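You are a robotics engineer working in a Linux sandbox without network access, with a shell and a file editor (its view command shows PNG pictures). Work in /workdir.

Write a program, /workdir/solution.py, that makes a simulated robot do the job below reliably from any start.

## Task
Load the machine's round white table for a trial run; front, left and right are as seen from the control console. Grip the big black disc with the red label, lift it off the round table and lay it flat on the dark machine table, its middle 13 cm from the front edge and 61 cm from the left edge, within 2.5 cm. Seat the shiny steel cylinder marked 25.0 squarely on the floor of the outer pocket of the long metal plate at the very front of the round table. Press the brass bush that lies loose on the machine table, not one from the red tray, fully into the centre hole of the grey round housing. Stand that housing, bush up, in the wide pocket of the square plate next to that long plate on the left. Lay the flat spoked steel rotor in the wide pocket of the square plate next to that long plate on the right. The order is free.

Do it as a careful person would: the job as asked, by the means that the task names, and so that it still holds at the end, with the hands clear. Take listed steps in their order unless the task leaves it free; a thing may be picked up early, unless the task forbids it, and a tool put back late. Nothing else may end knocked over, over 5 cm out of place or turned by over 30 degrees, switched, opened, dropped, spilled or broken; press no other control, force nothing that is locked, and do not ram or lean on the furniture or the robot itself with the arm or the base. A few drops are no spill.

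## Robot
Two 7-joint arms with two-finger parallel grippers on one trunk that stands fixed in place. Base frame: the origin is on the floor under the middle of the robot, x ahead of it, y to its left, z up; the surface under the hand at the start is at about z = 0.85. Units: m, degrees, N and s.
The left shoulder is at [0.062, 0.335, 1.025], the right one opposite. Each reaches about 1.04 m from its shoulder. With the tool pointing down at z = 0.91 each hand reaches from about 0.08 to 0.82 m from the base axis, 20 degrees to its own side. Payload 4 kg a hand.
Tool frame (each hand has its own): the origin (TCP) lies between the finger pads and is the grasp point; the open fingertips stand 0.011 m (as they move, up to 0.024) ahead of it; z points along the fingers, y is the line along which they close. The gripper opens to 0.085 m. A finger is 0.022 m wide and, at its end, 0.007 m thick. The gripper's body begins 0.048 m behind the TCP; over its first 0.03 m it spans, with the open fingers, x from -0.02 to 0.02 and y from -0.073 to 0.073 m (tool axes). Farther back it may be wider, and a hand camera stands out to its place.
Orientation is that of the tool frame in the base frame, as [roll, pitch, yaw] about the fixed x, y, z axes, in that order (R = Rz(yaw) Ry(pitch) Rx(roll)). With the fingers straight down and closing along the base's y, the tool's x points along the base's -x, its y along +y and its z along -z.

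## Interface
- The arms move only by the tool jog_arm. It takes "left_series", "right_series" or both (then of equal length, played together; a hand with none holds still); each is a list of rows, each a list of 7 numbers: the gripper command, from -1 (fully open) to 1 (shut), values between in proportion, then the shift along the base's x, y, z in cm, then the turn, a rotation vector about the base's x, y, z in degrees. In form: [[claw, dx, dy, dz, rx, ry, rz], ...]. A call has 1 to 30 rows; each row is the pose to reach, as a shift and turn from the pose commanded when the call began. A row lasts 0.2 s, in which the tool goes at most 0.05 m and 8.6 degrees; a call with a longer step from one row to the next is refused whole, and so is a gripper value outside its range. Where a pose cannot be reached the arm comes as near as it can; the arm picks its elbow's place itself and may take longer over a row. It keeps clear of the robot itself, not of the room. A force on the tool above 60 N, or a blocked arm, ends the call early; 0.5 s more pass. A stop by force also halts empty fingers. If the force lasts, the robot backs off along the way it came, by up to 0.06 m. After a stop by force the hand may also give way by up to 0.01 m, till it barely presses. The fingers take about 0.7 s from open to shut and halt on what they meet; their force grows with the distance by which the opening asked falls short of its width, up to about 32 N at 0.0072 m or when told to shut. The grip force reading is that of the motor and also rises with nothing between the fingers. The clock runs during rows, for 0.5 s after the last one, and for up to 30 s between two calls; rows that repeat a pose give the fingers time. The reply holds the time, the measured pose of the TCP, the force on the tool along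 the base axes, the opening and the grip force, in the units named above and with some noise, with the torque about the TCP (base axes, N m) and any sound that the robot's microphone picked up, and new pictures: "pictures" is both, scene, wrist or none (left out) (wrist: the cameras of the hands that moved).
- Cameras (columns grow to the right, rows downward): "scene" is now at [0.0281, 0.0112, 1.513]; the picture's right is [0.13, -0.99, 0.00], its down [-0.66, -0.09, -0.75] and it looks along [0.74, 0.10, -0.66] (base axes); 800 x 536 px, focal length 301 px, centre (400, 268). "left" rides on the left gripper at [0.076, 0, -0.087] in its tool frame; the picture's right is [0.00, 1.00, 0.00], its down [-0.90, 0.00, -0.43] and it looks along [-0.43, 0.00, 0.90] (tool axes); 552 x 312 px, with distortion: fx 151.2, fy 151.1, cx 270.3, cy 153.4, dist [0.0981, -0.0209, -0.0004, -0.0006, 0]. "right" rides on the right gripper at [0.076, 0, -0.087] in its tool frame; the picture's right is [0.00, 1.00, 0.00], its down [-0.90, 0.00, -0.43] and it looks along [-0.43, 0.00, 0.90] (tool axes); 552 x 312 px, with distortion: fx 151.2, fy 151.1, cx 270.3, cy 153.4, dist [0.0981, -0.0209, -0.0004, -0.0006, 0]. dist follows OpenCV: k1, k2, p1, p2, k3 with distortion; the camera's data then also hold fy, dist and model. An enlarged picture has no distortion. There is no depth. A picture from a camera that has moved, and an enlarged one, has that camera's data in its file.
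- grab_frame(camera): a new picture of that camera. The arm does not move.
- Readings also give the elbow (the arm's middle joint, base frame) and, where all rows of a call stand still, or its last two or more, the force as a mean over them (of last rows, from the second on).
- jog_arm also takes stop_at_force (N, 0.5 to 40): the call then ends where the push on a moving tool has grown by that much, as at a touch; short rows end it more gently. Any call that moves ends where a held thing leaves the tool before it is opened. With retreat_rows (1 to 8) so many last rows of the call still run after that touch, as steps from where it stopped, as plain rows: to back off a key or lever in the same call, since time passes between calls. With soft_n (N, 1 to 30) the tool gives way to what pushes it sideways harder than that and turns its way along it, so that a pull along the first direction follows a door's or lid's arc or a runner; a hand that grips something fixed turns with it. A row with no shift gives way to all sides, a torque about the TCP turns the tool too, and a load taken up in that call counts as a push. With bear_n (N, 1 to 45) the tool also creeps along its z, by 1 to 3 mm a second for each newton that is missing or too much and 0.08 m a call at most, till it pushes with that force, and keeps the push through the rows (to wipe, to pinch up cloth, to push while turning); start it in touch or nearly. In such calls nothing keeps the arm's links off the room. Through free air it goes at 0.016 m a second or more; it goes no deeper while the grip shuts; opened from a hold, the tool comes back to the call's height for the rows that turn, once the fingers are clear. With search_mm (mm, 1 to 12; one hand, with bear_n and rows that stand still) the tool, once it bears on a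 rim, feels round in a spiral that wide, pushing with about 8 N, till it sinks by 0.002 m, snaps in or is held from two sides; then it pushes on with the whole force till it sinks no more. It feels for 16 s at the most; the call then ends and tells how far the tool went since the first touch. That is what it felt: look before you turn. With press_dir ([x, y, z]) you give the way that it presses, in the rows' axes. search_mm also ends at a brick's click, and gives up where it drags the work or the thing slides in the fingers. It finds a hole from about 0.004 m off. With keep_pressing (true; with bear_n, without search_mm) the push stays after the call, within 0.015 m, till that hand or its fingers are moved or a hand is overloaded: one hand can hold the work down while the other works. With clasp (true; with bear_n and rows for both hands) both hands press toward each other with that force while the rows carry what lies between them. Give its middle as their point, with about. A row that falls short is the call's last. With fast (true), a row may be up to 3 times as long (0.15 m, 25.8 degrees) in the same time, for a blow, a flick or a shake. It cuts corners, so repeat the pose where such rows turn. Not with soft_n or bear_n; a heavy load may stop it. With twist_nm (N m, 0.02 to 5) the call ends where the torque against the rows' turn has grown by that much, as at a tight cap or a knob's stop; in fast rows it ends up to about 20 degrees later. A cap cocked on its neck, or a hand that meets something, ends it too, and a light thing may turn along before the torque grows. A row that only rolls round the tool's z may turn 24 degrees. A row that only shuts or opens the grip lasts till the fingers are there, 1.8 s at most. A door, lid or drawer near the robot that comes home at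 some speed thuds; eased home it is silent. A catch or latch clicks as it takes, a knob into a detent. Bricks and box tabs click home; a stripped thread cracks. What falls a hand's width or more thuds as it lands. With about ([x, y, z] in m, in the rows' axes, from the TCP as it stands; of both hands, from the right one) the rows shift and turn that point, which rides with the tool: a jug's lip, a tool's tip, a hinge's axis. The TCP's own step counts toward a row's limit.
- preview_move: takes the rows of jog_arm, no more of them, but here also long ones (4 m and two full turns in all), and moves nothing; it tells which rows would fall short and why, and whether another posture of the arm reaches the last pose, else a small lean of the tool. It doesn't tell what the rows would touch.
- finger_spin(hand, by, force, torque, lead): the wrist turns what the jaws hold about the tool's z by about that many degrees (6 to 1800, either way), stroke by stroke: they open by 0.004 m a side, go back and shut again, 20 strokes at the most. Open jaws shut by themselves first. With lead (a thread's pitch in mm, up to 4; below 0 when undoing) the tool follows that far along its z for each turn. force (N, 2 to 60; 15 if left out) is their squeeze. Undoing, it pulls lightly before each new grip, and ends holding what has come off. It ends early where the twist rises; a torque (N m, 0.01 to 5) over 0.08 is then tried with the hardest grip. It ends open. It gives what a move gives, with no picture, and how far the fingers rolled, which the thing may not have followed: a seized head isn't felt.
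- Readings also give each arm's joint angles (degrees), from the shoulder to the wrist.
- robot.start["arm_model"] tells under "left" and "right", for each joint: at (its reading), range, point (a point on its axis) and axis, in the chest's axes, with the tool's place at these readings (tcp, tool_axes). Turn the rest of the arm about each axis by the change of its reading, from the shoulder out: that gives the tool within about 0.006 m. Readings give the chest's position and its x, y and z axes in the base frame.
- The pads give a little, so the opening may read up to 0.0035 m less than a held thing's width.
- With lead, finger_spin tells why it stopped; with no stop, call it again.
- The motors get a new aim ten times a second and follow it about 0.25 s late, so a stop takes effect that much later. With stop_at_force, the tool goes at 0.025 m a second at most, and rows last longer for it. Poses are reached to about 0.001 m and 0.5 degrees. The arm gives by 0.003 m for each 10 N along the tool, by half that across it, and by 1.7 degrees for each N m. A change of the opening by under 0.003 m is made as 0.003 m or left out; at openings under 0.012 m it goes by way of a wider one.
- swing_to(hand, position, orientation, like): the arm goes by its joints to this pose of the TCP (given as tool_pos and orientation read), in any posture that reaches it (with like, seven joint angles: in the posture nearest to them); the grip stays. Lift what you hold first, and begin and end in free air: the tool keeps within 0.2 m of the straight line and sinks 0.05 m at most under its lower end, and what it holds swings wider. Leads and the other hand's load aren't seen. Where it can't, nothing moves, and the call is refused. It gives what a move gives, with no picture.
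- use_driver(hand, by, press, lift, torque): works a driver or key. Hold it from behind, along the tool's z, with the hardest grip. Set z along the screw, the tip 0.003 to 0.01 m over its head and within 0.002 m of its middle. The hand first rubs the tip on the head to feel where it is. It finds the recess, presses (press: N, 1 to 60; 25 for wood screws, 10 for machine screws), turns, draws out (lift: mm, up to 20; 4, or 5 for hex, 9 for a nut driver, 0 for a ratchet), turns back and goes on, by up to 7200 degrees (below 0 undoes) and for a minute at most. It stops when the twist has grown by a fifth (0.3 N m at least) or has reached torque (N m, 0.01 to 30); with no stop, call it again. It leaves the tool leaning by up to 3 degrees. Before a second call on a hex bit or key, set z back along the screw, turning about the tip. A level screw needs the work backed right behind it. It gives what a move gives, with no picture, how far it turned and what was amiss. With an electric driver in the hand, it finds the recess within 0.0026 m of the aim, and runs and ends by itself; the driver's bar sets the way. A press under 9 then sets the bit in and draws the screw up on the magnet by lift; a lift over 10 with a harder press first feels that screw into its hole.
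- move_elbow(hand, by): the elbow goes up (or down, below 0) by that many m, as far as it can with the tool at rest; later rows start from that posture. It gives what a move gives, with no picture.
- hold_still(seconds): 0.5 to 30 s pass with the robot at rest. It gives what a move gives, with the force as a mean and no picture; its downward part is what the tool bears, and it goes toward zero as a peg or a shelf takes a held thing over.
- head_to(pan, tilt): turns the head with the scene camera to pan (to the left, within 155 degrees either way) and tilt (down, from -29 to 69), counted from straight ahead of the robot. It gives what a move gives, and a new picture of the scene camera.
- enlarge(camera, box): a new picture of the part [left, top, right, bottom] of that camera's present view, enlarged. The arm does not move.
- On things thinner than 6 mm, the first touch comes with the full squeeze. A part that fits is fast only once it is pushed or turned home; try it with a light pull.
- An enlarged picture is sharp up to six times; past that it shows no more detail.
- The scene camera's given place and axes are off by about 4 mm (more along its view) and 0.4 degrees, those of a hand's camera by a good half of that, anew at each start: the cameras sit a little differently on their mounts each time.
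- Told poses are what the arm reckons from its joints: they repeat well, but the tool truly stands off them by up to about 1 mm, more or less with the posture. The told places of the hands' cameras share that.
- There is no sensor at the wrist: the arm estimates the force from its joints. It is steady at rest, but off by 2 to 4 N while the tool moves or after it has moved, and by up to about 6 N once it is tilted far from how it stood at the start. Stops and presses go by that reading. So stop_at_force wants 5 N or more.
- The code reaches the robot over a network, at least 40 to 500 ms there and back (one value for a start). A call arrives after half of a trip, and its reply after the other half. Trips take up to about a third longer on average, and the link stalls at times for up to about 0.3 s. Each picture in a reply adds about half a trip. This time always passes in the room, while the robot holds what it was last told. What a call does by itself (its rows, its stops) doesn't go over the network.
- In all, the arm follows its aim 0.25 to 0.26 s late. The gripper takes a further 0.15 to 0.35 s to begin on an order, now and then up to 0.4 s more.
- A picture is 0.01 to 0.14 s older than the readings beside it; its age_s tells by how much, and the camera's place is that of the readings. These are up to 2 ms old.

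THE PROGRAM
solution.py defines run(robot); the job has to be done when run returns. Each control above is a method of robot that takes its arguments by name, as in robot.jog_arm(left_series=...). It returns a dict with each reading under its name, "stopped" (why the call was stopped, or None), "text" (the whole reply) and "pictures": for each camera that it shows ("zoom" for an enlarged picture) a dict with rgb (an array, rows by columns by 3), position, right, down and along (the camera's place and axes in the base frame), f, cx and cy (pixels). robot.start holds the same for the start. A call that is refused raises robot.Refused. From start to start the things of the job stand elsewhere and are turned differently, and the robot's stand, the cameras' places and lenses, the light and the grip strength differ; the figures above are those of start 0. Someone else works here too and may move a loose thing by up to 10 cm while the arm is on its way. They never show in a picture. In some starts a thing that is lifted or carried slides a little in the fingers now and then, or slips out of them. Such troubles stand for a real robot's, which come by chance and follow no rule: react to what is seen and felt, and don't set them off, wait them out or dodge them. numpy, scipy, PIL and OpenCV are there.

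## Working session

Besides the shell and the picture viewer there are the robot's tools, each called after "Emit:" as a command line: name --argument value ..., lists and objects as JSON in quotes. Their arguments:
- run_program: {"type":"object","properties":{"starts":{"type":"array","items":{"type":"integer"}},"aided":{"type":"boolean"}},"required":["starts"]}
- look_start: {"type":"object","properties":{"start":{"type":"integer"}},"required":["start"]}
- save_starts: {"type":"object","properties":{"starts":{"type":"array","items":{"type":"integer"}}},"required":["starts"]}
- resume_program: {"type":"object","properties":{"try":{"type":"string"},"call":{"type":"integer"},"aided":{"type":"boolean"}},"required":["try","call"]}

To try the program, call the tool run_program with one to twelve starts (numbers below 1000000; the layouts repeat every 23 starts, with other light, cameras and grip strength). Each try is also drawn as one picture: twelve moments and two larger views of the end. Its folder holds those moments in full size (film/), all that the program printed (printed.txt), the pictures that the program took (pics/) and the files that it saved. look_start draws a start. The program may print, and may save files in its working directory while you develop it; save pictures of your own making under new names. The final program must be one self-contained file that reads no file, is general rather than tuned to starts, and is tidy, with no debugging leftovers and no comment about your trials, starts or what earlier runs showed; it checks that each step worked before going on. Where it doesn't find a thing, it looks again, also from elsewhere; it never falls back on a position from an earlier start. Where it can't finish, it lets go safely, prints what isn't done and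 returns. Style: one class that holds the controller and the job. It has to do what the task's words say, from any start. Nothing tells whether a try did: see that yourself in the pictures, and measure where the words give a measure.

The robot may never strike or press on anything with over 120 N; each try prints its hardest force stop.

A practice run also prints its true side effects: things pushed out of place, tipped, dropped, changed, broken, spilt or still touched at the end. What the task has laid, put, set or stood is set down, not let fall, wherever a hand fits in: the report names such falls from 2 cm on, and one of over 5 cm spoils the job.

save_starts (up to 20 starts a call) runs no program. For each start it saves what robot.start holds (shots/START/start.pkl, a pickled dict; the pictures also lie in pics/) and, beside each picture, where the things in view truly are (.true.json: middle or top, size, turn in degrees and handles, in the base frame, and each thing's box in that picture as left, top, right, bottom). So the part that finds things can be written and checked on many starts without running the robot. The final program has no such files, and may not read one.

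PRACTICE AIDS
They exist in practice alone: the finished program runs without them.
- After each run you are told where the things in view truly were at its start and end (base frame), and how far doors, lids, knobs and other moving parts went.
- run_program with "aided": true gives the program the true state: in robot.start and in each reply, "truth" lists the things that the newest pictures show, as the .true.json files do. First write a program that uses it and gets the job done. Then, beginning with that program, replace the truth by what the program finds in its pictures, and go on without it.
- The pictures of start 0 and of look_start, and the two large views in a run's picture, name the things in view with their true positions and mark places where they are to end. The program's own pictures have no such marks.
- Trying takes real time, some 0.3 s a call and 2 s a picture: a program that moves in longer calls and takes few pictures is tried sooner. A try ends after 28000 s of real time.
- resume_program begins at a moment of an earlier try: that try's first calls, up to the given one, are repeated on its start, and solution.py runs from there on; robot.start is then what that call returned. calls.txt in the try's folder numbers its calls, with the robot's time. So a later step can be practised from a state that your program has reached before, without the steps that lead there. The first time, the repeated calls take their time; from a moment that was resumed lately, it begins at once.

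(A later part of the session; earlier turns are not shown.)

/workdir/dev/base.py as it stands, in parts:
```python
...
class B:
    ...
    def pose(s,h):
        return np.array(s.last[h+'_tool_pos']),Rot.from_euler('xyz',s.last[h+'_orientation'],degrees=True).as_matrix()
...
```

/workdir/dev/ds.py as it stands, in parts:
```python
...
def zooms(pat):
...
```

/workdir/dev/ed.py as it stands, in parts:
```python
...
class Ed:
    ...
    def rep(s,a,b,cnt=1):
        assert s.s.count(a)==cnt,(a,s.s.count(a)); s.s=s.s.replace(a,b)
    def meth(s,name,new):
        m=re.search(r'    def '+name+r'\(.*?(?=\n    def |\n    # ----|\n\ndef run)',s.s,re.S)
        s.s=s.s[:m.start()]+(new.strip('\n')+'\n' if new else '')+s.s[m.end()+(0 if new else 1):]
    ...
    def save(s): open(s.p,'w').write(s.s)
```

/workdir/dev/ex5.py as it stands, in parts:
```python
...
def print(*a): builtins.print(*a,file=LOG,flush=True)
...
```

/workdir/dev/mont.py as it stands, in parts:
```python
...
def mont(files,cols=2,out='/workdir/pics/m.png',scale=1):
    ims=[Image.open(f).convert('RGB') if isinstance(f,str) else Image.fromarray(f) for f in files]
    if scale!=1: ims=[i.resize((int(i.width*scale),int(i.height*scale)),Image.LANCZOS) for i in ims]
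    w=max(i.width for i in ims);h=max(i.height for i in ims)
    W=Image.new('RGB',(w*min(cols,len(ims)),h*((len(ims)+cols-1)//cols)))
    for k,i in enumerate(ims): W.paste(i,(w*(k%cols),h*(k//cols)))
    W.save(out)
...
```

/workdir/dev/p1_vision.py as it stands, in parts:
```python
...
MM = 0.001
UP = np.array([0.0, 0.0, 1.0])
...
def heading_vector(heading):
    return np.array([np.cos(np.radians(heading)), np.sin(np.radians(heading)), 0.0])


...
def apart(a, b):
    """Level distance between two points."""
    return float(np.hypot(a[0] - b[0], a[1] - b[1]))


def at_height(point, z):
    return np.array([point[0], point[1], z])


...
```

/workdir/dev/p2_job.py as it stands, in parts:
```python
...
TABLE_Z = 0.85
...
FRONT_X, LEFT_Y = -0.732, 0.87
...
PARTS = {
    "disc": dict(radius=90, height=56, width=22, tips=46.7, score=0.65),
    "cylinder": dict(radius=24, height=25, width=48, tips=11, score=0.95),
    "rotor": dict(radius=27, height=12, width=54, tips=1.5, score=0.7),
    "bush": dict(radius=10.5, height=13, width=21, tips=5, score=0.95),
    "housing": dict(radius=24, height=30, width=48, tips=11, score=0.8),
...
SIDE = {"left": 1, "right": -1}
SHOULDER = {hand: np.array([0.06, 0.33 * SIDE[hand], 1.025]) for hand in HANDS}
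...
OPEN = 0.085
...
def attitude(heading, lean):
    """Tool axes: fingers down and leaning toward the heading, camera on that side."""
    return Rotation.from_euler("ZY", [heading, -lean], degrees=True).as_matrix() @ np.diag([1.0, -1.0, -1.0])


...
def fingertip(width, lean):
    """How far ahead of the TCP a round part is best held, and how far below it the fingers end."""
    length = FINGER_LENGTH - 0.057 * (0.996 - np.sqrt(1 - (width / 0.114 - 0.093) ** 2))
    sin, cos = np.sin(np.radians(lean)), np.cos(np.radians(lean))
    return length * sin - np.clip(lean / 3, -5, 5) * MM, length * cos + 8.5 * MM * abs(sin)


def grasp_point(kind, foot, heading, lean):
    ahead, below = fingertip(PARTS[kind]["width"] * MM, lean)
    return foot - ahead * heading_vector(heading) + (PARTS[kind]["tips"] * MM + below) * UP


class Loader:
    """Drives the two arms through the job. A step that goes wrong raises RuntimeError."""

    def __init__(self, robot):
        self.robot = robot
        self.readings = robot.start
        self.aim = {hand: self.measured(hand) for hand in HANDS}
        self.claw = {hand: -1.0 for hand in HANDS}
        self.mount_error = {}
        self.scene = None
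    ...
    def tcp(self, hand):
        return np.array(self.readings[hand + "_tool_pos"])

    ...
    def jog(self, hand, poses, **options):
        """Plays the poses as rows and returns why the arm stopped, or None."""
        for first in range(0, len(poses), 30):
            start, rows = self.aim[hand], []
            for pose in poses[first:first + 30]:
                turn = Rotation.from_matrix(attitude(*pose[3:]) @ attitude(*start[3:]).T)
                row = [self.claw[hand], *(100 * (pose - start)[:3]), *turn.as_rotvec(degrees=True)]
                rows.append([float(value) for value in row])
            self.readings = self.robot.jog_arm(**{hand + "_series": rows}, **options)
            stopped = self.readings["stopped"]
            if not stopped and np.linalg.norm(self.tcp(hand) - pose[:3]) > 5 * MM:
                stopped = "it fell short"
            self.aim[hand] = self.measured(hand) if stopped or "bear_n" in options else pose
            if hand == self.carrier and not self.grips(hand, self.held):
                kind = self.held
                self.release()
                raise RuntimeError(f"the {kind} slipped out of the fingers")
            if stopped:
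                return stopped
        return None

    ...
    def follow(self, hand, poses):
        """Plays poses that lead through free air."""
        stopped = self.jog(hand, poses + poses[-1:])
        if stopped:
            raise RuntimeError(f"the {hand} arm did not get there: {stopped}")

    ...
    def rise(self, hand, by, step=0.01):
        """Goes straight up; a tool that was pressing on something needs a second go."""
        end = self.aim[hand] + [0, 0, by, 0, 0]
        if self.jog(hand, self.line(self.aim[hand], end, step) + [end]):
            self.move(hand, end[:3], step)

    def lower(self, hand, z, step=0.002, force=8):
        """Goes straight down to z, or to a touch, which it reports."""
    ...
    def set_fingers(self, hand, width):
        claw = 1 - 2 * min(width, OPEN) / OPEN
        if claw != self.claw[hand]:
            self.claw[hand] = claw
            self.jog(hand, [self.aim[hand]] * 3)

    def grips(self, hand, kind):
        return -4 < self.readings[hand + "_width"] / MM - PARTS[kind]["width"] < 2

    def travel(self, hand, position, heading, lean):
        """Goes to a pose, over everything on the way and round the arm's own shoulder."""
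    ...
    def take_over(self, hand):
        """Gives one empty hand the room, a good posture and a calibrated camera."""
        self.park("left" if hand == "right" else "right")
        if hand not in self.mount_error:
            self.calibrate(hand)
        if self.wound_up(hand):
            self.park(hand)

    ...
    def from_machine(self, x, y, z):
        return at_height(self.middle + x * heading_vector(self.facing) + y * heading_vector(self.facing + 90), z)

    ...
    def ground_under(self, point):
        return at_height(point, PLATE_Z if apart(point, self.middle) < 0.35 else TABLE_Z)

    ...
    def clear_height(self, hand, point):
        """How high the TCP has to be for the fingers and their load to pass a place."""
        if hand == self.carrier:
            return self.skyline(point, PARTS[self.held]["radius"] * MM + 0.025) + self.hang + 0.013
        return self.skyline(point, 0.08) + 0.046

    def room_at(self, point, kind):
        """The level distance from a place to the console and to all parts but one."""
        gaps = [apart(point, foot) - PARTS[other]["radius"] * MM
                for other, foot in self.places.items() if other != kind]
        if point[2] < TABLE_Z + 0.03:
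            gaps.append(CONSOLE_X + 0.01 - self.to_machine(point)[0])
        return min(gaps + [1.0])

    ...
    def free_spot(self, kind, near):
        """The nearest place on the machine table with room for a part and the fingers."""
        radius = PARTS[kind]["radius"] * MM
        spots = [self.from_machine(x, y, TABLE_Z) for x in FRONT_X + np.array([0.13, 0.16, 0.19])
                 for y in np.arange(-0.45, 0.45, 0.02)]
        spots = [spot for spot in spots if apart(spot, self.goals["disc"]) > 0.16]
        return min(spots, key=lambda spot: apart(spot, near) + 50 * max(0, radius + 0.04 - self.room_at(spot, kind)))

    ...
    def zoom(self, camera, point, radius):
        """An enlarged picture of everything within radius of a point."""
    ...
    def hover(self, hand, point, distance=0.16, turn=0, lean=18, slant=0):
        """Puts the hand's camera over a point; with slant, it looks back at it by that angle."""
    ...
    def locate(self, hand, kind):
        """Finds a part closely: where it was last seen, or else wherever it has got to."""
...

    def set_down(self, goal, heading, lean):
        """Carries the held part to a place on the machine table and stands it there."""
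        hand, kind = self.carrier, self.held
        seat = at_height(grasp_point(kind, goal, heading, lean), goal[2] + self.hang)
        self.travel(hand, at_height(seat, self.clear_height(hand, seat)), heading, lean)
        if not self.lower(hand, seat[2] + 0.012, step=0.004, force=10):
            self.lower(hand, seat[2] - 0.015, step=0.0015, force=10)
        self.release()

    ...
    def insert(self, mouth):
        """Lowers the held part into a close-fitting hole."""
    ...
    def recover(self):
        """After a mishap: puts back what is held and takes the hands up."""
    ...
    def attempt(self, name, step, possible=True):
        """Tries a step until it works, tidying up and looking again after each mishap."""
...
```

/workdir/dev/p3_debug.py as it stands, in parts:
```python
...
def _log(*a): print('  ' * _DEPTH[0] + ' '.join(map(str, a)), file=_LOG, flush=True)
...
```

```bash
cd /workdir && sed -n 520,740p dev/p2_job.py; cat dev/p3_debug.py; cat dev/build.sh; cat dev/lg.sh
```

```text
        _, heading, lean = self.pick(kind, spot, range(-60, 61, 20))
        self.set_down(spot, heading, lean)

    def move_over(self, point):
        """Looks where the held part sits in the fingers and shifts it straight above a point."""
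        hand, kind = self.carrier, self.held
        guess = self.tcp(hand) - at_height(grasp_point(kind, np.zeros(3), *self.aim[hand][3:]), self.hang)
        foot = self.sight(hand, kind, guess, 0.01, 0.25)
        self.move(hand, at_height(self.tcp(hand) + point - (guess if foot is None else foot), self.aim[hand][2]))

    def bear(self, hand, force, seconds, **options):
        self.jog(hand, [self.aim[hand]] * round(5 * seconds), bear_n=force, press_dir=[0, 0, -1], **options)

    def insert(self, mouth):
        """Lowers the held part into a close-fitting hole."""
        hand = self.carrier

        def depth():
            return mouth[2] + self.hang - self.tcp(hand)[2]

        for _ in range(3):
            self.move_over(mouth)
            if not self.lower(hand, mouth[2] + self.hang + 0.008, step=0.004):
                self.lower(hand, mouth[2] + self.hang - 0.014, step=0.001)
            if depth() > -MM:
                break
            # The part has slid down in the fingers, which also misleads the camera.
            self.hang -= depth()
            self.rise(hand, 0.010)
        if depth() < 3 * MM:
            self.bear(hand, 9, 1.2)
        if depth() < 3 * MM:
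            self.bear(hand, 12, 0.8, search_mm=3)
        if depth() < 3 * MM:
            raise RuntimeError(f"the {self.held} does not go in")

    def feel(self, hand, point, force):
        """Presses down on a point with the shut fingertips and returns its height."""
        heading, lean = self.aim[hand][3:]
        tips = attitude(heading, lean) @ [-8.5 * MM * np.sign(round(lean / 4)), 0, FINGER_LENGTH]
        self.move(hand, point - tips + 0.008 * UP, step=0.008)
        self.lower(hand, point[2] - tips[2] - 0.012, step=0.0015, force=force)
        return self.tcp(hand)[2] + tips[2]

    def recover(self):
        """After a mishap: puts back what is held and takes the hands up."""
        if self.held:
            self.rise(self.carrier, 0.015)
            place, heading, lean = self.origin
            if self.held != "disc" and place[2] > TABLE_Z + 0.01:
                place = self.free_spot(self.held, place)
            self.set_down(place, heading, lean)
        for hand in HANDS:
            if self.tcp(hand)[2] < self.clear_height(hand, self.tcp(hand)) - 5 * MM:
                self.set_fingers(hand, self.readings[hand + "_width"] + 0.008)
                self.rise(hand, 0.035)

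    # ---- The job ----

    def table_edge(self, x, y, outward):
        """How far beyond a place on the machine the table's edge runs, by the left hand's camera."""
        middle = self.from_machine(x, y, TABLE_Z)
        for distance, inset in ((0.3, 0.06), (0.25, 0.10), (0.35, 0.03)):
            self.hover("left", middle - inset * heading_vector(self.facing + outward), distance, lean=12)
            shift = first_edge(self.zoom("left", middle, 0.09), middle, self.facing + outward)
            if shift is not None:
                return shift
        raise RuntimeError("the edge of the machine table is not to be seen")

    def look_round(self):
        self.survey("disc", "cylinder", "rotor", "bush", "housing")
        self.take_over("left")
        left = self.table_edge(FRONT_X + 0.15, LEFT_Y, 90)
        front = self.table_edge(FRONT_X, LEFT_Y - DISC_FROM_LEFT - 0.05, 180)
        self.middle = self.from_machine(-front, left, ROUND_TABLE_Z)
        self.goals["disc"] = self.from_machine(FRONT_X + DISC_FROM_FRONT, LEFT_Y - DISC_FROM_LEFT, TABLE_Z)
        for kind, pocket in POCKETS.items():
            self.goals[kind] = self.from_machine(*pocket["floor"])
        self.take_over("right")

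    def seated(self, kind):
        """Whether a part, if it was last seen near its pocket, proves to sit in it."""
        floor = self.goals[kind]
        if kind not in self.places or apart(self.places[kind], floor) > 0.03:
            return False
        hand = min(HANDS, key=lambda hand: apart(self.tcp(hand), floor))
        self.take_over(hand)
        foot = self.inspect(hand, kind, floor)
        if foot is None or apart(foot, floor) > POCKETS[kind]["play"]:
            return False
        self.places[kind] = foot
        return kind != "cylinder" or self.square_cylinder(hand)

    def square_cylinder(self, hand):
        """Presses on the cylinder all round its top; tells whether it then sits level and low."""
        top = self.goals["cylinder"] + PARTS["cylinder"]["height"] * MM * UP
        self.set_fingers(hand, 0)
        self.move(hand, top + 0.045 * UP)
        for force in (12, 20, 25):
            heights = []
            for turn in (0, 90, 180, 270):
                heights.append(self.feel(hand, top + 0.013 * heading_vector(self.aim[hand][3] + turn), force))
                self.rise(hand, 0.008)
            seated = np.ptp(heights) < 0.7 * MM and np.mean(heights) < top[2] + 2 * MM
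            if seated:
                break
        self.rise(hand, 0.03)
        return seated

    def move_disc(self):
        goal = self.goals["disc"]
        self.survey("disc")
        for kind, foot in list(self.places.items()):
            if kind != "disc" and apart(foot, goal) < (110 + PARTS[kind]["radius"]) * MM:
                self.shift_aside(kind)
        hand, heading, lean = self.pick("disc", goal, range(-60, 61, 10))
        self.set_down(goal, heading, lean)
        foot = self.locate(hand, "disc")
        if apart(foot, goal) > 0.012 or foot[2] > TABLE_Z + 0.01:
            raise RuntimeError("the disc does not lie flat on its place")

    def load_pocket(self, kind):
        pocket, floor = POCKETS[kind], self.goals[kind]
        if self.seated(kind):
            return
        if kind in self.places and self.may_lean(kind):
            self.shift_aside(kind)
        hand, heading, lean = self.pick(kind, floor, np.add(pocket["headings"], self.facing))
        short = grasp_point(kind, floor - 0.055 * heading_vector(heading), heading, lean)
        self.travel(hand, at_height(short, self.clear_height(hand, short)), heading, lean)
        floor = self.sight(hand, pocket["model"], floor, 0.025)
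        if floor is None:
            raise RuntimeError(f"the pocket for the {kind} is not to be seen")
        self.goals[kind] = floor
        if kind == "cylinder":
            self.insert(at_height(floor, PLATE_Z))
        else:
            # The fingers do not fit into the pocket, so they end just above the plate at the lowest.
            self.move_over(floor)
            lowest = PLATE_Z + 0.5 * MM + fingertip(PARTS[kind]["width"] * MM, lean)[1]
            if not self.lower(hand, lowest + 0.012, step=0.004):
                self.lower(hand, lowest, step=0.0015)
        self.release()
        if not self.seated(kind):
            raise RuntimeError(f"the {kind} is not seated in its pocket")

    def insert_bush(self):
        self.take_over("right")
        housing = self.locate("right", "housing")
        studs = stud_bearing(self.zoom("right", housing + 0.03 * UP, 0.04), housing)
        headings = [heading for heading in studs + np.arange(-360, 361, 15)
                    if abs(heading) <= 100 and abs((heading - studs + 90) % 180 - 90) < 20]
        hand, heading, lean = self.pick("bush", housing, headings, leans=(0, 8))
        self.travel(hand, at_height(housing, self.clear_height(hand, housing)), heading, lean)
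        housing = self.sight(hand, "housing", housing, 0.01)
        if housing is None:
            raise RuntimeError("the housing is no longer in its place")
        self.insert(housing + HOUSING_TOP * UP)
        self.release()
        foot = self.inspect(hand, "bushed housing", housing)
        if foot is None:
            raise RuntimeError("the bush is not in the housing")
        del self.places["bush"], self.places["housing"]
        self.places["bushed housing"] = foot

    def press_bush(self):
        hand = "right"
        self.take_over(hand)
        top = self.locate(hand, "bushed housing") + BUSH_HOME * UP
        self.set_fingers(hand, 0)
        self.travel(hand, top + (FINGER_LENGTH + 0.015) * UP, self.aim[hand][3], 0)
        if abs(self.feel(hand, top, 8) - top[2] - 3 * MM) > 5 * MM:
            raise RuntimeError("the fingertips did not meet the bush")
        self.bear(hand, 38, 3)
        home = "snap" in self.readings["text"] or self.tcp(hand)[2] - FINGER_LENGTH < top[2] + 0.4 * MM
        self.rise(hand, 0.035)
        if not home:
            raise RuntimeError("the bush did not go home")

    def attempt(self, name, step, possible=True):
        """Tries a step until it works, tidying up and looking again after each mishap."""
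        for count in range(ATTEMPTS if possible else 0):
            try:
                if self.middle is not None:
                    self.recover()
                    if count:
                        self.survey()
                step()
                return True
            except (RuntimeError, self.robot.Refused) as trouble:
                print(f"While trying to {name}: {trouble}.")
        print(f"Not done: {name}.")
        return False

    def clear_hands(self):
        for hand in HANDS:
            self.park(hand)

    def work(self):
        ready = self.attempt("find the machine", self.find_machine)
        ready = self.attempt("measure the machine", self.look_round, ready)
        inserted = self.attempt("put the bush into the housing", self.insert_bush, ready)
        pressed = self.attempt("press the bush home", self.press_bush, inserted)
        cleared = self.attempt("lay the disc on the machine table", self.move_disc, ready)
        # The nearest part goes first, so that the others need not be carried over it.
        distance = {kind: apart(foot, self.middle) for kind, foot in self.places.items()}
        for kind in sorted(POCKETS, key=lambda kind: distance.get(kind, np.inf)):
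            self.attempt(f"put the {kind} into its pocket", partial(self.load_pocket, kind),
                         cleared and (pressed or kind != "bushed housing"))
        self.attempt("take the hands away", self.clear_hands)


def run(robot):
    Loader(robot).work()


# ---------------- development only ----------------
import functools, traceback, time as _time
_LOG = open('log.txt', 'w')
_DEPTH = [0]
def _fmt(v):
    if isinstance(v, dict): return 'view'
    if isinstance(v, np.ndarray) and v.size > 10: return 'arr'
    if isinstance(v, np.ndarray) and v.size == 3: return '[' + ' '.join(f'{x*1000:.1f}' for x in v) + ']'
    if isinstance(v, (tuple, list, np.ndarray)): return '(' + ','.join(_fmt(x) for x in v) + ')'
    if isinstance(v, float): return f'{v:.4g}'
    return str(v)
def _log(*a): print('  ' * _DEPTH[0] + ' '.join(map(str, a)), file=_LOG, flush=True)
def _wrap(f, skip=0, enter=False):
    @functools.wraps(f)
    def g(*a, **k):
        head = f.__name__ + ' ' + ' '.join(_fmt(x) for x in a[skip:skip + 3])
        if enter: _log('>', head); _DEPTH[0] += 1
        try: r = f(*a, **k)
        except Exception as e: _log('!!', f.__name__, repr(e)); raise
        finally:
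            if enter: _DEPTH[0] -= 1
        if r is not None or not enter: _log('=', head, '->', _fmt(r))
        return r
    return g
for _n in ['search', 'fit_foot', 'fit_pose', 'fit_mount', 'stud_bearing', 'first_edge']:
    if _n in globals(): globals()[_n] = _wrap(globals()[_n], 2 if _n == 'fit_mount' else 1)
_QUIET = {'tcp','measured','jog','line','move','rise','lower','set_fingers','grips','travel','from_machine','to_machine','ground_under','skyline','room_at','view_of','zoom','hover','__init__','work','park','take_over','turn_head','on_machine_table','follow','route','wound_up','bear','before_console','guesses','scan','clear_height','attempt'}
for _n, _f in list(vars(Loader).items()):
    if callable(_f) and _n not in _QUIET: setattr(Loader, _n, _wrap(_f, 1, True))
class _Proxy:
    def __init__(s, r): s._r = r; s.start = r.start; s.Refused = r.Refused; s.n = 0; s.seen = {}; s.truth(r.start)
    def truth(s, r):
        for t in r.get('truth') or []:
            if t['name'] in ('disc', 'setting master', 'tall housing', 'rotor', 'brass bush') and (t['name'] != 'brass bush' or (t['centre'][1] < .4 and t['centre'][0] < 1)):
                v = (t['centre'], t['tilt'], t['foot_top_z'])
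                if s.seen.get(t['name']) != v: s.seen[t['name']] = v; _log('   TRUE', t['name'], *v)
    def __getattr__(s, name):
        def call(**k):
            r = getattr(s._r, name)(**k); s.n += 1
            h = k.get('hand') or next((h for h in HANDS if h + '_series' in k), None)
            if h and name != 'preview_move':
                opt = {a: b for a, b in k.items() if a in ('stop_at_force', 'bear_n', 'search_mm', 'soft_n')}
                _log(f'#{s.n}', name[:5], h[0], r['time_s'], _fmt(np.array(r[h + '_tool_pos'])), _fmt(r[h + '_orientation']), 'F', _fmt(r[h + '_wrist_force']), 'w', round(r[h + '_width'] * 1000, 1), 'J', _fmt([round(x) for x in r[h + '_joint angles']]), opt or '', ' | '.join(r['text'].split('head pan')[-1].split('\n')[1:])[:110])
            else: _log(f'#{s.n}', name, k.get('camera', ''))
            s.truth(r)
            return r
        return call
_run = run
def run(robot):
    t = _time.process_time()
    try: _run(_Proxy(robot))
    except Exception: _log(traceback.format_exc()); raise
    finally: _log('cpu', _time.process_time() - t)
cd /workdir; if [ "$1" = final ]; then cat dev/p1_vision.py dev/p2_job.py > solution.py; else cat dev/p1_vision.py dev/p2_job.py dev/p3_debug.py $1 > solution.py; fi; python3 -m py_compile solution.py
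# usage: lg.sh RUN FROM TO  (call numbers)
sed -n "/#$2 /,/#$3 /p" /workdir/runs/$1*/log.txt | grep -v "enlarge\|= fit_foot\|> sight\|> inspect\|> locate\|> plan_grasp\|= locate\|> load_offset" | sed 's/^ *//; s/jog_a //; s/stop_at_force/saf/' | cut -c1-${4:-170}
```

```bash
cd /workdir && grep -n "TRUE brass\|!! \|> insert_bush\|> pick\|> recover" runs/014_start6/log.txt | cut -c1-170 | head -50; cat runs/014_start6/printed.txt | head -20
```

```text
5:   TRUE brass bush [0.4, -0.19, 0.856] 0 [0.85, 0.863]
13:> recover 
119:> recover 
120:> insert_bush 
133:  > pick bush [432.9 -46.0 850.0] (-99,51,66,81)
158:       TRUE brass bush [0.4, -0.19, 0.857] 1 [0.85, 0.863]
160:       TRUE brass bush [0.4, -0.19, 0.869] 1 [0.862, 0.875]
163:     TRUE brass bush [0.39, -0.138, 0.856] 180 [0.85, 0.863]
167:  !! insert_bush RuntimeError('the bush slipped out of the fingers')
168:> recover 
189:> insert_bush 
203:  > pick bush [432.8 -45.9 850.0] (-99,51,66,81)
228:       TRUE brass bush [0.391, -0.138, 0.856] 180 [0.85, 0.863]
229:    !! pick RuntimeError('the fingers missed the bush')
230:  !! insert_bush RuntimeError('the fingers missed the bush')
231:> recover 
233:     TRUE brass bush [0.391, -0.138, 0.857] 180 [0.85, 0.863]
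235:     TRUE brass bush [0.391, -0.138, 0.892] 180 [0.886, 0.899]
238:     TRUE brass bush [0.324, -0.6, 1.098] 170 [1.089, 1.107]
255:> insert_bush 
259:         TRUE brass bush [0.387, -0.516, 0.856] 180 [0.85, 0.863]
270:  > pick bush [432.9 -45.7 850.0] (-99,51,66,81)
340:    !! pick RuntimeError('the fingers missed the bush')
341:  !! insert_bush RuntimeError('the fingers missed the bush')
342:> recover 
363:> insert_bush 
377:  > pick bush [432.7 -45.8 850.0] (-99,51,66,81)
402:    !! pick RuntimeError('the fingers missed the bush')
403:  !! insert_bush RuntimeError('the fingers missed the bush')
404:> recover 
425:> insert_bush 
439:  > pick bush [432.7 -45.7 850.0] (-99,51,66,81)
464:       TRUE brass bush [0.387, -0.517, 0.856] 180 [0.85, 0.863]
465:    !! pick RuntimeError('the fingers missed the bush')
466:  !! insert_bush RuntimeError('the fingers missed the bush')
467:> recover 
488:> insert_bush 
502:  > pick bush [432.8 -45.8 850.0] (-99,51,66,81)
527:       TRUE brass bush [0.387, -0.516, 0.856] 180 [0.85, 0.863]
528:    !! pick RuntimeError('the fingers missed the bush')
529:  !! insert_bush RuntimeError('the fingers missed the bush')
530:> recover 
551:> insert_bush 
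565:  > pick bush [432.9 -45.7 850.0] (-99,51,66,81)
590:    !! pick RuntimeError('the fingers missed the bush')
591:  !! insert_bush RuntimeError('the fingers missed the bush')
592:> recover 
594:     TRUE brass bush [0.386, -0.516, 0.856] 180 [0.85, 0.863]
614:> insert_bush 
628:  > pick bush [432.9 -45.6 850.0] (-99,51,66,81)
While trying to put the bush into the housing: the bush slipped out of the fingers.
While trying to put the bush into the housing: the fingers missed the bush.
While trying to put the bush into the housing: the fingers missed the bush.
While trying to put the bush into the housing: the fingers missed the bush.
While trying to put the bush into the housing: the fingers missed the bush.
While trying to put the bush into the housing: the fingers missed the bush.
While trying to put the bush into the housing: the fingers missed the bush.
While trying to put the bush into the housing: the fingers missed the bush.
Not done: put the bush into the housing.
Not done: press the bush home.
While trying to lay the disc on the machine table: the disc slipped out of the fingers.
Not done: put the bushed housing into its pocket.
```

```bash
cd /workdir && grep -n -B22 -A3 "fell short" runs/014_start9/log.txt | grep -v "enlarge\|fit_foot" | head -40 | cut -c1-230
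```

```text
192-    #63 jog_a r 127.8 [439.6 -108.8 927.5] (179.9,-0.3,71.1) F (-0.4,1.4,-0.2) w 84.8 J (23,25,-10,98,5,57,37)  
193-    #64 jog_a r 130.5 [401.2 -129.9 928.9] (179.7,-17.9,31.3) F (-1.1,1,1.1) w 84.8 J (26,10,-4,124,2,29,0)  
194-    > sight right bushed housing [440.9 -104.2 850.0]
196-      = search bushed housing [440.9 -104.2 850.0] 0.03 -> ([441.9 -106.2 853.0],0.9123)
198-    = sight right bushed housing [440.9 -104.2 850.0] -> [441.7 -106.3 850.0]
199-  = inspect right bushed housing [440.9 -104.2 850.0] -> [441.7 -106.3 850.0]
200-> recover 
201-> press_bush 
202-  > locate right bushed housing
203-    > inspect right bushed housing [441.7 -106.3 850.0]
204-      #66 jog_a r 132.2 [401.6 -131.7 929.3] (179.7,-18,31.4) F (-0.1,2.6,0.6) w 84.8 J (26,10,-4,124,1,29,0)  
205-      > sight right bushed housing [441.7 -106.3 850.0]
207-        = search bushed housing [441.7 -106.3 850.0] 0.03 -> ([441.7 -105.8 853.0],0.9099)
209-      = sight right bushed housing [441.7 -106.3 850.0] -> [441.6 -106.1 850.0]
210-    = inspect right bushed housing [441.7 -106.3 850.0] -> [441.6 -106.1 850.0]
211-  = locate right bushed housing -> [441.6 -106.1 850.0]
212-  #68 jog_a r 134.6 [401.6 -132.0 929.6] (179.4,-17.8,31) F (-1.9,1.9,-1.9) w 0.0 J (27,10,-4,123,2,29,-1)  
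213-  #69 jog_a r 136.6 [440.9 -108.5 959.5] (179.8,0.3,31.1) F (-2,0.2,0.5) w 0.0 J (28,23,-4,94,2,63,-1)  
214:  !! press_bush RuntimeError('the right arm did not get there: it fell short')
215-> recover 
216-> survey 
217-  #70 jog_a r 140.4 [319.8 -600.1 1120.8] (179.6,-10.2,0.2) F (0.1,-0.4,1) w 0.0 J (-20,3,36,91,-10,80,56)  
```

```bash
cd /workdir && cat dev/stress.py; cat dev/held.py | head -40; ls runs | tr '\n' ' '; for d in runs/0*; do grep -H "TRUE" $d/log.txt 2>/dev/null | awk '{n=NF; t=$(n-2); if (t+0>25) print $1,$3,$4,t}' | uniq | sed 's/runs.//; s/.log.txt//' | awk '{k=$1" "$2; if(k!=p) printf "\n%s:",k; printf " %s",$NF; p=k}'; done
```

```text
_NAME={'disc':'disc','cylinder':'setting master','rotor':'rotor','bush':'brass bush','housing':'tall housing','bushed housing':'tall housing'}
def _true(self,kind):
    c,t,z=self.robot.seen[_NAME[kind]]; return np.array([c[0],c[1],z[0]]),t
def _work(self):
    self.attempt("find", self.find_machine); self.attempt("look", self.look_round); self.attempt("disc", self.move_disc)
    self.goals['housing']=self.goals['bushed housing']; POCKETS['housing']=POCKETS['bushed housing']
    n=0; dead=set()
    for rnd in range(10):
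        for kind in ('cylinder','rotor','housing','bush'):
            if kind in dead: continue
            home=self.free_spot(kind,self.places[kind]); n+=1
            try:
                if kind=='bush':
                    goal=self.places['housing']
                    if goal[2]>.86: continue
                    hand,heading,lean=self.pick(kind,goal,range(-60,61,20),leans=(0,8)); t0=self.readings['time_s']
                    self.travel(hand, at_height(goal, self.clear_height(hand, goal)), heading, lean)
                    self.sight(hand,'housing',goal,.01); self.move_over(goal); self.lower(hand,self.aim[hand][2]-.006,step=.0005); self.rise(hand,.006)
                else:
                    floor=self.goals[kind]
                    hand,heading,lean=self.pick(kind,floor,POCKETS[kind]['headings']); t0=self.readings['time_s']
                    short = grasp_point(kind, floor - 0.055 * heading_vector(heading), heading, lean)
                    self.travel(hand, at_height(short, self.clear_height(hand, short)), heading, lean)
                    self.move_over(floor); self.lower(hand,PLATE_Z+self.hang+.006,step=.003); self.rise(hand,.03)
                self.set_down(home,self.origin[1],lean)
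            except RuntimeError as e:
                tcp=min((self.tcp(h) for h in HANDS),key=lambda p:abs(p[1]))
                try:
                    self.recover(); [self.park(h) for h in HANDS]
                except RuntimeError as e2: _log('X2',e2)
                self.robot.grab_frame(camera='scene')
                p,t=_true(self,kind)
                _log('EVENT',n,kind,str(e)[-28:],'tcp',np.round(self.to_machine(tcp)*1000),round(tcp[2]*1000-35),'lies',np.round(self.to_machine(p)*1000),p[2],'tilt',t)
                self.places[kind]=p
                if t>8 or p[2]<.84 or (kind=='rotor' and .92<p[2]<.935): dead.add(kind)
    _log('EVENT total',n)
Loader.work=_work
"""prints how held parts sat in the fingers (tool-heading frame: ahead, across, foot below TCP, tilt) whenever it changed"""
import sys,re,glob,numpy as np
NAME={'disc':'disc','cylinder':'setting master','rotor':'rotor','bush':'brass bush','housing':'tall housing','bushed housing':'tall housing'}
for pat in sys.argv[1:]:
  for d in sorted(glob.glob(f'/workdir/runs/{pat}')):
    L=open(d+'/log.txt').read().splitlines(); kind=None; T={}; out=[]; pend=None; prev=None
    def flush():
        global prev
        n,p,h,w=pend; c,t,z=T[NAME[kind]]; r=c*1000-p
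        W={'disc':22,'cylinder':48,'rotor':54,'bush':21}.get(kind,48)
        if w>W+3 or np.hypot(*r[:2])>40: return
        a=np.radians(h); v=np.array([r[0]*np.cos(a)+r[1]*np.sin(a),-r[0]*np.sin(a)+r[1]*np.cos(a),p[2]-z[0]*1000,t])
        if prev is None or abs(v-prev).max()>2.1: out[-1].append(f'#{n} '+','.join(f'{x:.0f}' for x in v)+f' w{w:.0f}'+(f' foot{z[0]*1000:.0f}' if prev is not None else '')); prev=v
    for l in L:
        m=re.search(r'TRUE ([a-z ]+) (\[.*?\]) (\d+) (\[.*?\])',l)
        if m: T[m[1]]=(np.array(eval(m[2])),int(m[3]),eval(m[4])); continue
        if pend and kind and NAME[kind] in T: flush()
        pend=None
        m=re.search(r'> pick ([a-z ]+) \[',l)
        if m: kind=m[1]; prev=None; out.append([kind])
        if '> release' in l or 'slipped' in l: kind=None
        m=re.search(r'#(\d+) jog_a \w [\d.]+ \[(.*?)\] \(.*?,.*?,(.*?)\).* w ([\d.]+)',l)
        if m: pend=(m[1],np.array(list(map(float,m[2].split()))),float(m[3]),float(m[4]))
    for o in out:
        if len(o)>2: print(d.split('/')[-1],' | '.join(o))
003_start0 004_start0 005_start0 006_start1 006_start19 006_start2 006_start4 006_start5 006_start7 007_start0 008_start0 009_start0 010_start0 011_start1 011_start2 011_start3 011_start4 011_start5 011_start6 012_start1 012_start19 012_start4 012_start6 013_start1 013_start4 013_start6 014_start1 014_start10 014_start11 014_start4 014_start6 014_start7 014_start8 014_start9 
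011_start2: setting: 34
011_start6: setting: 38
013_start1: setting: 64 58 180
013_start4: setting: 175 180
013_start6: tall: 90
014_start6: brass: 180 170 180
```

View /workdir/start0/pics/000_scene.png

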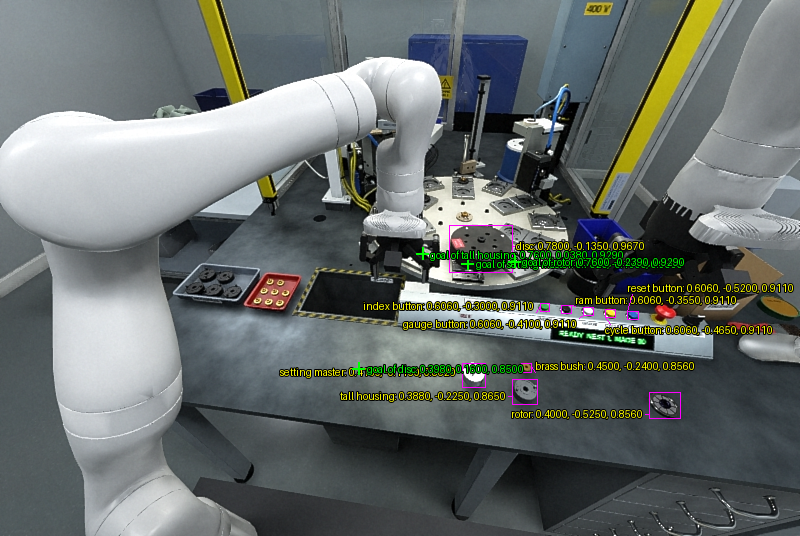

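```bash
cd /workdir && sed -n 203,229p runs/014_start6/log.txt | cut -c1-150 | grep -v fit_foot; sed -n 133,160p runs/014_start6/log.txt | grep "enlarge\|search" | cut -c1-150; ls runs/014_start6/pics | head -60 | tr '\n' ' '; cat dev/mont.py; cat dev/ds.py
```

```text
  > pick bush [432.8 -45.9 850.0] (-99,51,66,81)
    > plan_grasp bush [384.3 -131.7 850.0] [432.8 -45.9 850.0]
    = plan_grasp bush [384.3 -131.7 850.0] [432.8 -45.9 850.0] -> (right,0,20,51)
    > locate right bush
      > inspect right bush [384.3 -131.7 850.0]
        #67 jog_a r 131.9 [345.6 -155.5 920.9] (179.8,-18.2,31.3) F (0.5,-0.8,1.2) w 85.1 J (30,3,-1,134,1,25,-1)  
        > sight right bush [384.3 -131.7 850.0]
          #68 enlarge right
          = search bush [384.3 -131.7 850.0] 0.03 -> ([391.3 -137.7 844.0],0.9526)
        = sight right bush [384.3 -131.7 850.0] -> [390.5 -137.3 850.0]
      = inspect right bush [384.3 -131.7 850.0] -> [390.5 -137.3 850.0]
    = locate right bush -> [390.5 -137.3 850.0]
    > plan_grasp bush [390.5 -137.3 850.0] [432.8 -45.9 850.0]
    = plan_grasp bush [390.5 -137.3 850.0] [432.8 -45.9 850.0] -> (right,0,20,51)
    #69 jog_a r 134.5 [345.5 -155.5 921.1] (179.8,-18.2,31.4) F (0.4,-0.6,1.2) w 35.0 J (30,3,-1,134,1,25,-1)  
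    #70 jog_a r 136.6 [389.7 -137.8 925.9] (179.9,-0.2,20.3) F (1.1,-0.3,-1.1) w 35.0 J (33,18,4,109,-1,53,-8)  
    #71 jog_a r 138.6 [390.3 -137.3 897.2] (179.9,-0.1,19.8) F (2.5,-2.5,1) w 35.0 J (33,21,4,112,-2,48,-9) {'stop_at_force': 10} 
    > sight right bush [390.5 -137.3 850.0]
      #72 enlarge right
      = search bush [390.5 -137.3 850.0] 0.01 -> ([393.0 -136.8 850.0],0.6381)
    = sight right bush [390.5 -137.3 850.0] -> [393.2 -136.6 850.0]
    #73 jog_a r 141.4 [390.2 -137.2 879.3] (179.9,-0.1,19.8) F (1.8,-1.4,0.6) w 35.0 J (33,23,4,113,-2,44,-8) {'stop_at_force': 8} 
    #74 jog_a r 143.3 [390.9 -137.5 880.8] (179.9,-0.2,19.8) F (2.7,-2.6,4.4) w 11.0 J (33,22,4,113,-2,45,-8)  
       TRUE brass bush [0.391, -0.138, 0.856] 180 [0.85, 0.863]
    !! pick RuntimeError('the fingers missed the bush')
          #45 enlarge right
          = search bush [395.3 -183.8 850.0] 0.03 -> ([400.8 -189.3 847.0],0.9829)
      #49 enlarge right
      = search bush [400.8 -189.1 850.0] 0.01 -> ([398.8 -190.1 844.0],0.9291)
000_left.json 000_left.png 000_right.json 000_right.png 000_scene.json 000_scene.png 005_scene.json 005_scene.png 006_zoom.json 006_zoom.png 007_zoom.json 007_zoom.png 008_zoom.json 008_zoom.png 009_zoom.json 009_zoom.png 012_zoom.json 012_zoom.png 014_zoom.json 014_zoom.png 017_zoom.json 017_zoom.png 019_zoom.json 019_zoom.png 022_zoom.json 022_zoom.png 024_zoom.json 024_zoom.png 027_zoom.json 027_zoom.png 030_zoom.json 030_zoom.png 033_zoom.json 033_zoom.png 037_zoom.json 037_zoom.png 039_zoom.json 039_zoom.png 042_zoom.json 042_zoom.png 044_zoom.json 044_zoom.png 047_zoom.json 047_zoom.png 049_zoom.json 049_zoom.png 052_zoom.json 052_zoom.png 054_zoom.json 054_zoom.png 055_zoom.json 055_zoom.png 058_zoom.json 058_zoom.png 063_zoom.json 063_zoom.png 076_zoom.json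 076_zoom.png 077_zoom.json 077_zoom.png import sys
from PIL import Image
def mont(files,cols=2,out='/workdir/pics/m.png',scale=1):
    ims=[Image.open(f).convert('RGB') if isinstance(f,str) else Image.fromarray(f) for f in files]
    if scale!=1: ims=[i.resize((int(i.width*scale),int(i.height*scale)),Image.LANCZOS) for i in ims]
    w=max(i.width for i in ims);h=max(i.height for i in ims)
    W=Image.new('RGB',(w*min(cols,len(ims)),h*((len(ims)+cols-1)//cols)))
    for k,i in enumerate(ims): W.paste(i,(w*(k%cols),h*(k//cols)))
    W.save(out)
if __name__=='__main__': mont(sys.argv[3:],int(sys.argv[1]),scale=float(sys.argv[2]))
"""offline dataset of hand-camera zooms from run logs"""
import re,glob,json,numpy as np,sys
from PIL import Image
exec(open('/workdir/dev/p1_vision.py').read()); exec(open('/workdir/dev/p2_job.py').read())
NAME={'disc':'disc','knob':'disc','cylinder':'setting master','rotor':'rotor','bush':'brass bush','housing':'tall housing','bushed housing':'tall housing'}
def load(png,err=None):
    j=json.load(open(png[:-4]+'.json')); j['rgb']=np.array(Image.open(png).convert('RGB'))
    for a,b in (('f','focal_px'),('f','fx'),('along','forward')):
        if a not in j and b in j: j[a]=j[b]
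    l,_,r=np.linalg.svd(np.column_stack([j[k] for k in('right','down','along')]))
    v=dict(j,position=np.array(j['position']),axes=l@r)
    return remounted(v,err if err is not None else np.zeros(6))
def zooms(pat):
    for d in sorted(glob.glob(f'/workdir/runs/{pat}')):
        files=sorted(glob.glob(d+'/pics/*_zoom.png'),key=lambda f:int(f.split('/')[-1].split('_')[0])); k=-1; err={}; T={}; stack=[]; cur=None; pose={}
        for l in open(d+'/log.txt'):
            m=re.search(r'TRUE ([a-z ]+) (\[.*?\]) (\d+) (\[.*?\])',l)
            if m: T[m[1]]=(np.array(eval(m[2])),int(m[3]),eval(m[4])); continue
            depth=(len(l)-len(l.lstrip()))//2
            m=re.match(r' *> (\w+)',l)
            if m: stack=stack[:depth]+[m[1]]
            m=re.search(r'#(\d+) jog_a (\w) [\d.]+ \[(.*?)\] \(.*?,(.*?),(.*?)\)',l)
            if m: pose[m[2]]=(np.array(list(map(float,m[3].split())))/1000,float(m[5]),-float(m[4]))
            m=re.search(r'#(\d+) enlarge (\w+)',l)
            if m: k+=1; cur=(int(m[1]),m[2],stack[:depth]); cam=m[2]
            m=re.search(r'= fit_mount .*-> \(\((.*?)\)',l)
            if m: err[cam]=np.array(eval(m[1]))
            m=re.search(r'= search ([a-z ]+) \[(.*?)\].*-> \(\[(.*?)\],(.*?)\)',l)
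            if m and cur and k<len(files):
                A=lambda s:np.array(list(map(float,s.split())))/1000
                yield dict(run=d.split('/')[-1],n=cur[0],cam=cur[1],stack=cur[2],model=m[1],guess=A(m[2]),found=A(m[3]),score=float(m[4]),true=T.get(NAME.get(m[1])),T=dict(T),file=files[k],err=err.get(cur[1]),pose=pose.get(cur[1][0]))
                cur=None
```

```bash
cd /workdir/dev && cat > /tmp/a.py <<'E'
import sys; sys.path.insert(0,'/workdir/dev')
from ds import *; from mont import mont
fs=[z['file'] for z in zooms('014_start6') if z['n'] in (45,49,68,72)]
mont(fs,2,scale=0.6); print(fs)
E
python3 /tmp/a.py
```

```text
['/workdir/runs/014_start6/pics/058_zoom.png', '/workdir/runs/014_start6/pics/063_zoom.png', '/workdir/runs/014_start6/pics/086_zoom.png', '/workdir/runs/014_start6/pics/091_zoom.png']
```

View /workdir/pics/m.png

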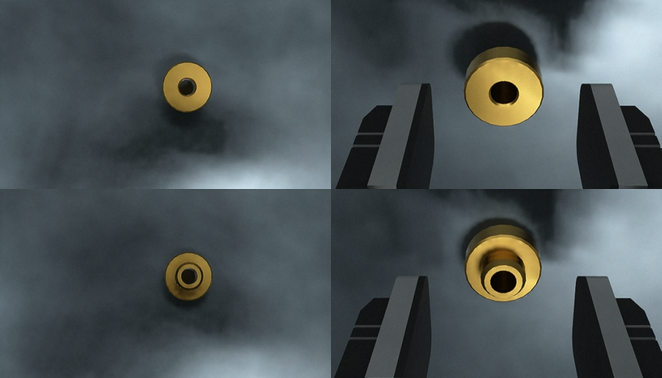

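```bash
cd /workdir/dev && cat ed.py && cat > /tmp/e.py <<'E'
import sys; sys.path.insert(0,'/workdir/dev')
from ed import Ed
e=Ed('p2_job.py')
e.rep('''np.linalg.norm(self.tcp(hand) - pose[:3]) > 5 * MM:''','''np.linalg.norm(self.tcp(hand) - pose[:3]) > 9 * MM:''')
e.rep('''class Loader:
''','''def pivot_pose(kind, middle, heading, lean):
    """The pose in which the fingertips hold a part by its middle, as far as the table lets them."""
    width = PARTS[kind]["width"] * MM
    x, y, z = middle - attitude(heading, lean) @ [-MM, 0, fingertip(width, 0)[1] - 5 * MM]
    return np.array([x, y, max(z, TABLE_Z + MM + fingertip(width, lean)[1]), heading, lean])


class Loader:
''')
e.rep('''        self.set_fingers(hand, 0)
        if not self.grips(hand, kind):
            raise RuntimeError(f"the fingers missed the {kind}")
        self.held, self.carrier = kind, hand
        self.hang = (grasp if kind == "disc" else self.tcp(hand))[2] - foot[2]
        self.origin = (self.places.pop(kind), heading, lean)
        self.rise(hand, 0.012, step=0.004)
        return hand, end, lean
''','''        self.grip(hand, kind, foot)
        if kind == "disc":
            self.hang = grasp[2] - foot[2]
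        self.rise(hand, 0.012, step=0.004)
        return hand, end, lean

    def grip(self, hand, kind, foot):
        self.set_fingers(hand, 0)
        if not self.grips(hand, kind):
            self.set_fingers(hand, (PARTS[kind]["width"] + 14) * MM)
            raise RuntimeError(f"the fingers missed the {kind}")
        self.held, self.carrier = kind, hand
        self.hang = self.tcp(hand)[2] - foot[2]
        self.origin = (foot, *self.aim[hand][3:])
        del self.places[kind]
''')
e.meth('release','''    def let_go(self):
        hand, kind = self.carrier, self.held
        self.held = self.carrier = None
        self.places[kind] = self.ground_under(self.tcp(hand))
        self.set_fingers(hand, (PARTS[kind]["width"] + 9) * MM)

    def release(self):
        """Opens the fingers a little and takes them up off the part."""
        hand = self.carrier
        self.let_go()
        self.rise(hand, 0.035)
''')
e.meth('set_down','''    def set_down(self, goal, heading, lean):
        """Carries the held part to a place on the machine table and lowers it until it rests there."""
        hand, kind = self.carrier, self.held
        seat = at_height(grasp_point(kind, goal, heading, lean), goal[2] + self.hang)
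        self.travel(hand, at_height(seat, self.clear_height(hand, seat)), heading, lean)
        if not self.lower(hand, seat[2] + 0.012, step=0.004, force=10):
            self.lower(hand, seat[2] - 0.015, step=0.0015, force=10)
''')
e.rep('''        self.set_down(spot, heading, lean)
''','''        self.set_down(spot, heading, lean)
        self.release()

    def tilt_hand(self, hand, kind, middle, lean):
        heading, start = self.aim[hand][3:]
        self.follow(hand, [pivot_pose(kind, middle, heading, angle) for angle in np.linspace(start, lean, 25)])

    def stand_up(self, hand, kind, middle, tilt, azimuth):
        """Takes an overturned part to a clear place and turns it upright there, by a right angle at most per grip."""
        heading, lean = (azimuth + 90) % 180 - 90, 10
        way = -1 if tilt < 180 and heading_vector(heading) @ heading_vector(azimuth) > 0 else 1
        turns = [way * tilt] if tilt < 180 else [90, 90]
        low = pivot_pose(kind, middle, heading, lean)
        self.set_fingers(hand, (PARTS[kind]["width"] + 14) * MM)
        self.travel(hand, low[:3] + 0.04 * UP, heading, lean)
        self.lower(hand, low[2], step=0.0025)
        for turn in [0] + turns:
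            if turn:
                self.tilt_hand(hand, kind, middle, lean + turn / 2)
            self.grip(hand, kind, at_height(middle, TABLE_Z))
            in_hand = (middle - self.tcp(hand)) @ attitude(*self.aim[hand][3:])
            self.rise(hand, 0.012, step=0.004)
            if turn:
                lifted = at_height(middle, TABLE_Z + (PARTS[kind]["radius"] + 12) * MM)
                self.tilt_hand(hand, kind, lifted, lean - turn / 2)
                self.lower(hand, pivot_pose(kind, at_height(middle, TABLE_Z), *self.aim[hand][3:])[2], step=0.0015)
            else:
                self.set_down(self.free_spot(kind, SHOULDER[hand], 0.11), -90 * SIDE[hand], lean)
            middle = self.tcp(hand) + attitude(*self.aim[hand][3:]) @ in_hand
            self.let_go()
        self.rise(hand, 0.035)
        return middle
''')
e.rep('''            self.set_down(place, heading, lean)
''','''            self.set_down(place, heading, lean)
            self.release()
''')
e.rep('''        self.set_down(goal, heading, lean)
        foot = self.locate(hand, "disc")''','''        self.set_down(goal, heading, lean)
        self.release()
        foot = self.locate(hand, "disc")''')
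e.meth('free_spot','''    def free_spot(self, kind, near, room=0.065):
        """The nearest place on the machine table with that much room all round."""
        spots = [self.from_machine(x, y, TABLE_Z) for x in FRONT_X + np.array([0.13, 0.16, 0.19])
                 for y in np.arange(-0.5, 0.55, 0.02)]
        spots = [spot for spot in spots if apart(spot, self.goals["disc"]) > 0.16]
        return min(spots, key=lambda spot: apart(spot, near) + 50 * max(0, room - self.room_at(spot, kind)))
''')
e.save()
E
python3 /tmp/e.py
cat > flip1.py <<'E'

import pickle
_NAME={'disc':'disc','cylinder':'setting master','rotor':'rotor','bush':'brass bush','housing':'tall housing','bushed housing':'tall housing'}
_MID={'bush':9.75,'cylinder':12.5,'bushed housing':11.25,'rotor':5}
def _work(self):
    self.attempt("find", self.find_machine); self.attempt("look", self.look_round)
    out=[]
    def shots(hand,kind,tag):
        c=self.places[kind]
        self.set_fingers(hand,OPEN)
        self.hover(hand,c+[.0,0,.02],.16); v=self.zoom(hand,c+[0,0,.02],.055)
        off=np.array([.0,.08,0]); self.hover(hand,c+off,.23); w=self.zoom(hand,c+off,.155)
        r=self.robot.grab_frame(camera=hand)
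        t=[x for x in r['truth'] if x['name']==_NAME[kind]]
        _log('STATE',kind,tag,t[:1])
        out.append(dict(kind=kind,tag=tag,close=v,wide=w,centre=c+off,true=t,places=dict(self.places),middle=self.middle))
        pickle.dump(out,open('flips.pkl','wb'))
    def seq(hand,kind,angles):
        try:
            self.take_over(hand); m=self.locate(hand,kind)+_MID[kind]*MM*UP; tot=0
            for a in angles:
                m=self.stand_up(hand,kind,m,a,269.9 if hand=='right' else 90.1); tot+=a
                self.places[kind]=at_height(m,TABLE_Z); shots(hand,kind,tot)
        except RuntimeError as e: _log('FAIL',e); self.recover()
    seq('right','bush',[55,35,90,180])
    seq('left','cylinder',[90,90,180])
    seq('right','rotor',[180,180])
    self.attempt('b',self.insert_bush); self.attempt('p',self.press_bush)
    seq('right','bushed housing',[90,90,180])
Loader.work=_work
E
sh build.sh dev/flip1.py
```

```text
import re
class Ed:
    def __init__(s,p): s.p='/workdir/dev/'+p; s.s=open(s.p).read()
    def rep(s,a,b,cnt=1):
        assert s.s.count(a)==cnt,(a,s.s.count(a)); s.s=s.s.replace(a,b)
    def meth(s,name,new):
        m=re.search(r'    def '+name+r'\(.*?(?=\n    def |\n    # ----|\n\ndef run)',s.s,re.S)
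        s.s=s.s[:m.start()]+(new.strip('\n')+'\n' if new else '')+s.s[m.end()+(0 if new else 1):]
    def fn(s,name,new):
        m=re.search(r'^def '+name+r'\(.*?(?=\n\n\n|\Z)',s.s,re.S|re.M)
        tail=s.s[m.end():]
        s.s=s.s[:m.start()]+new.strip('\n')+(tail if tail else '\n') if new else s.s[:m.start()]+tail.lstrip('\n')
    def save(s): open(s.p,'w').write(s.s)
```

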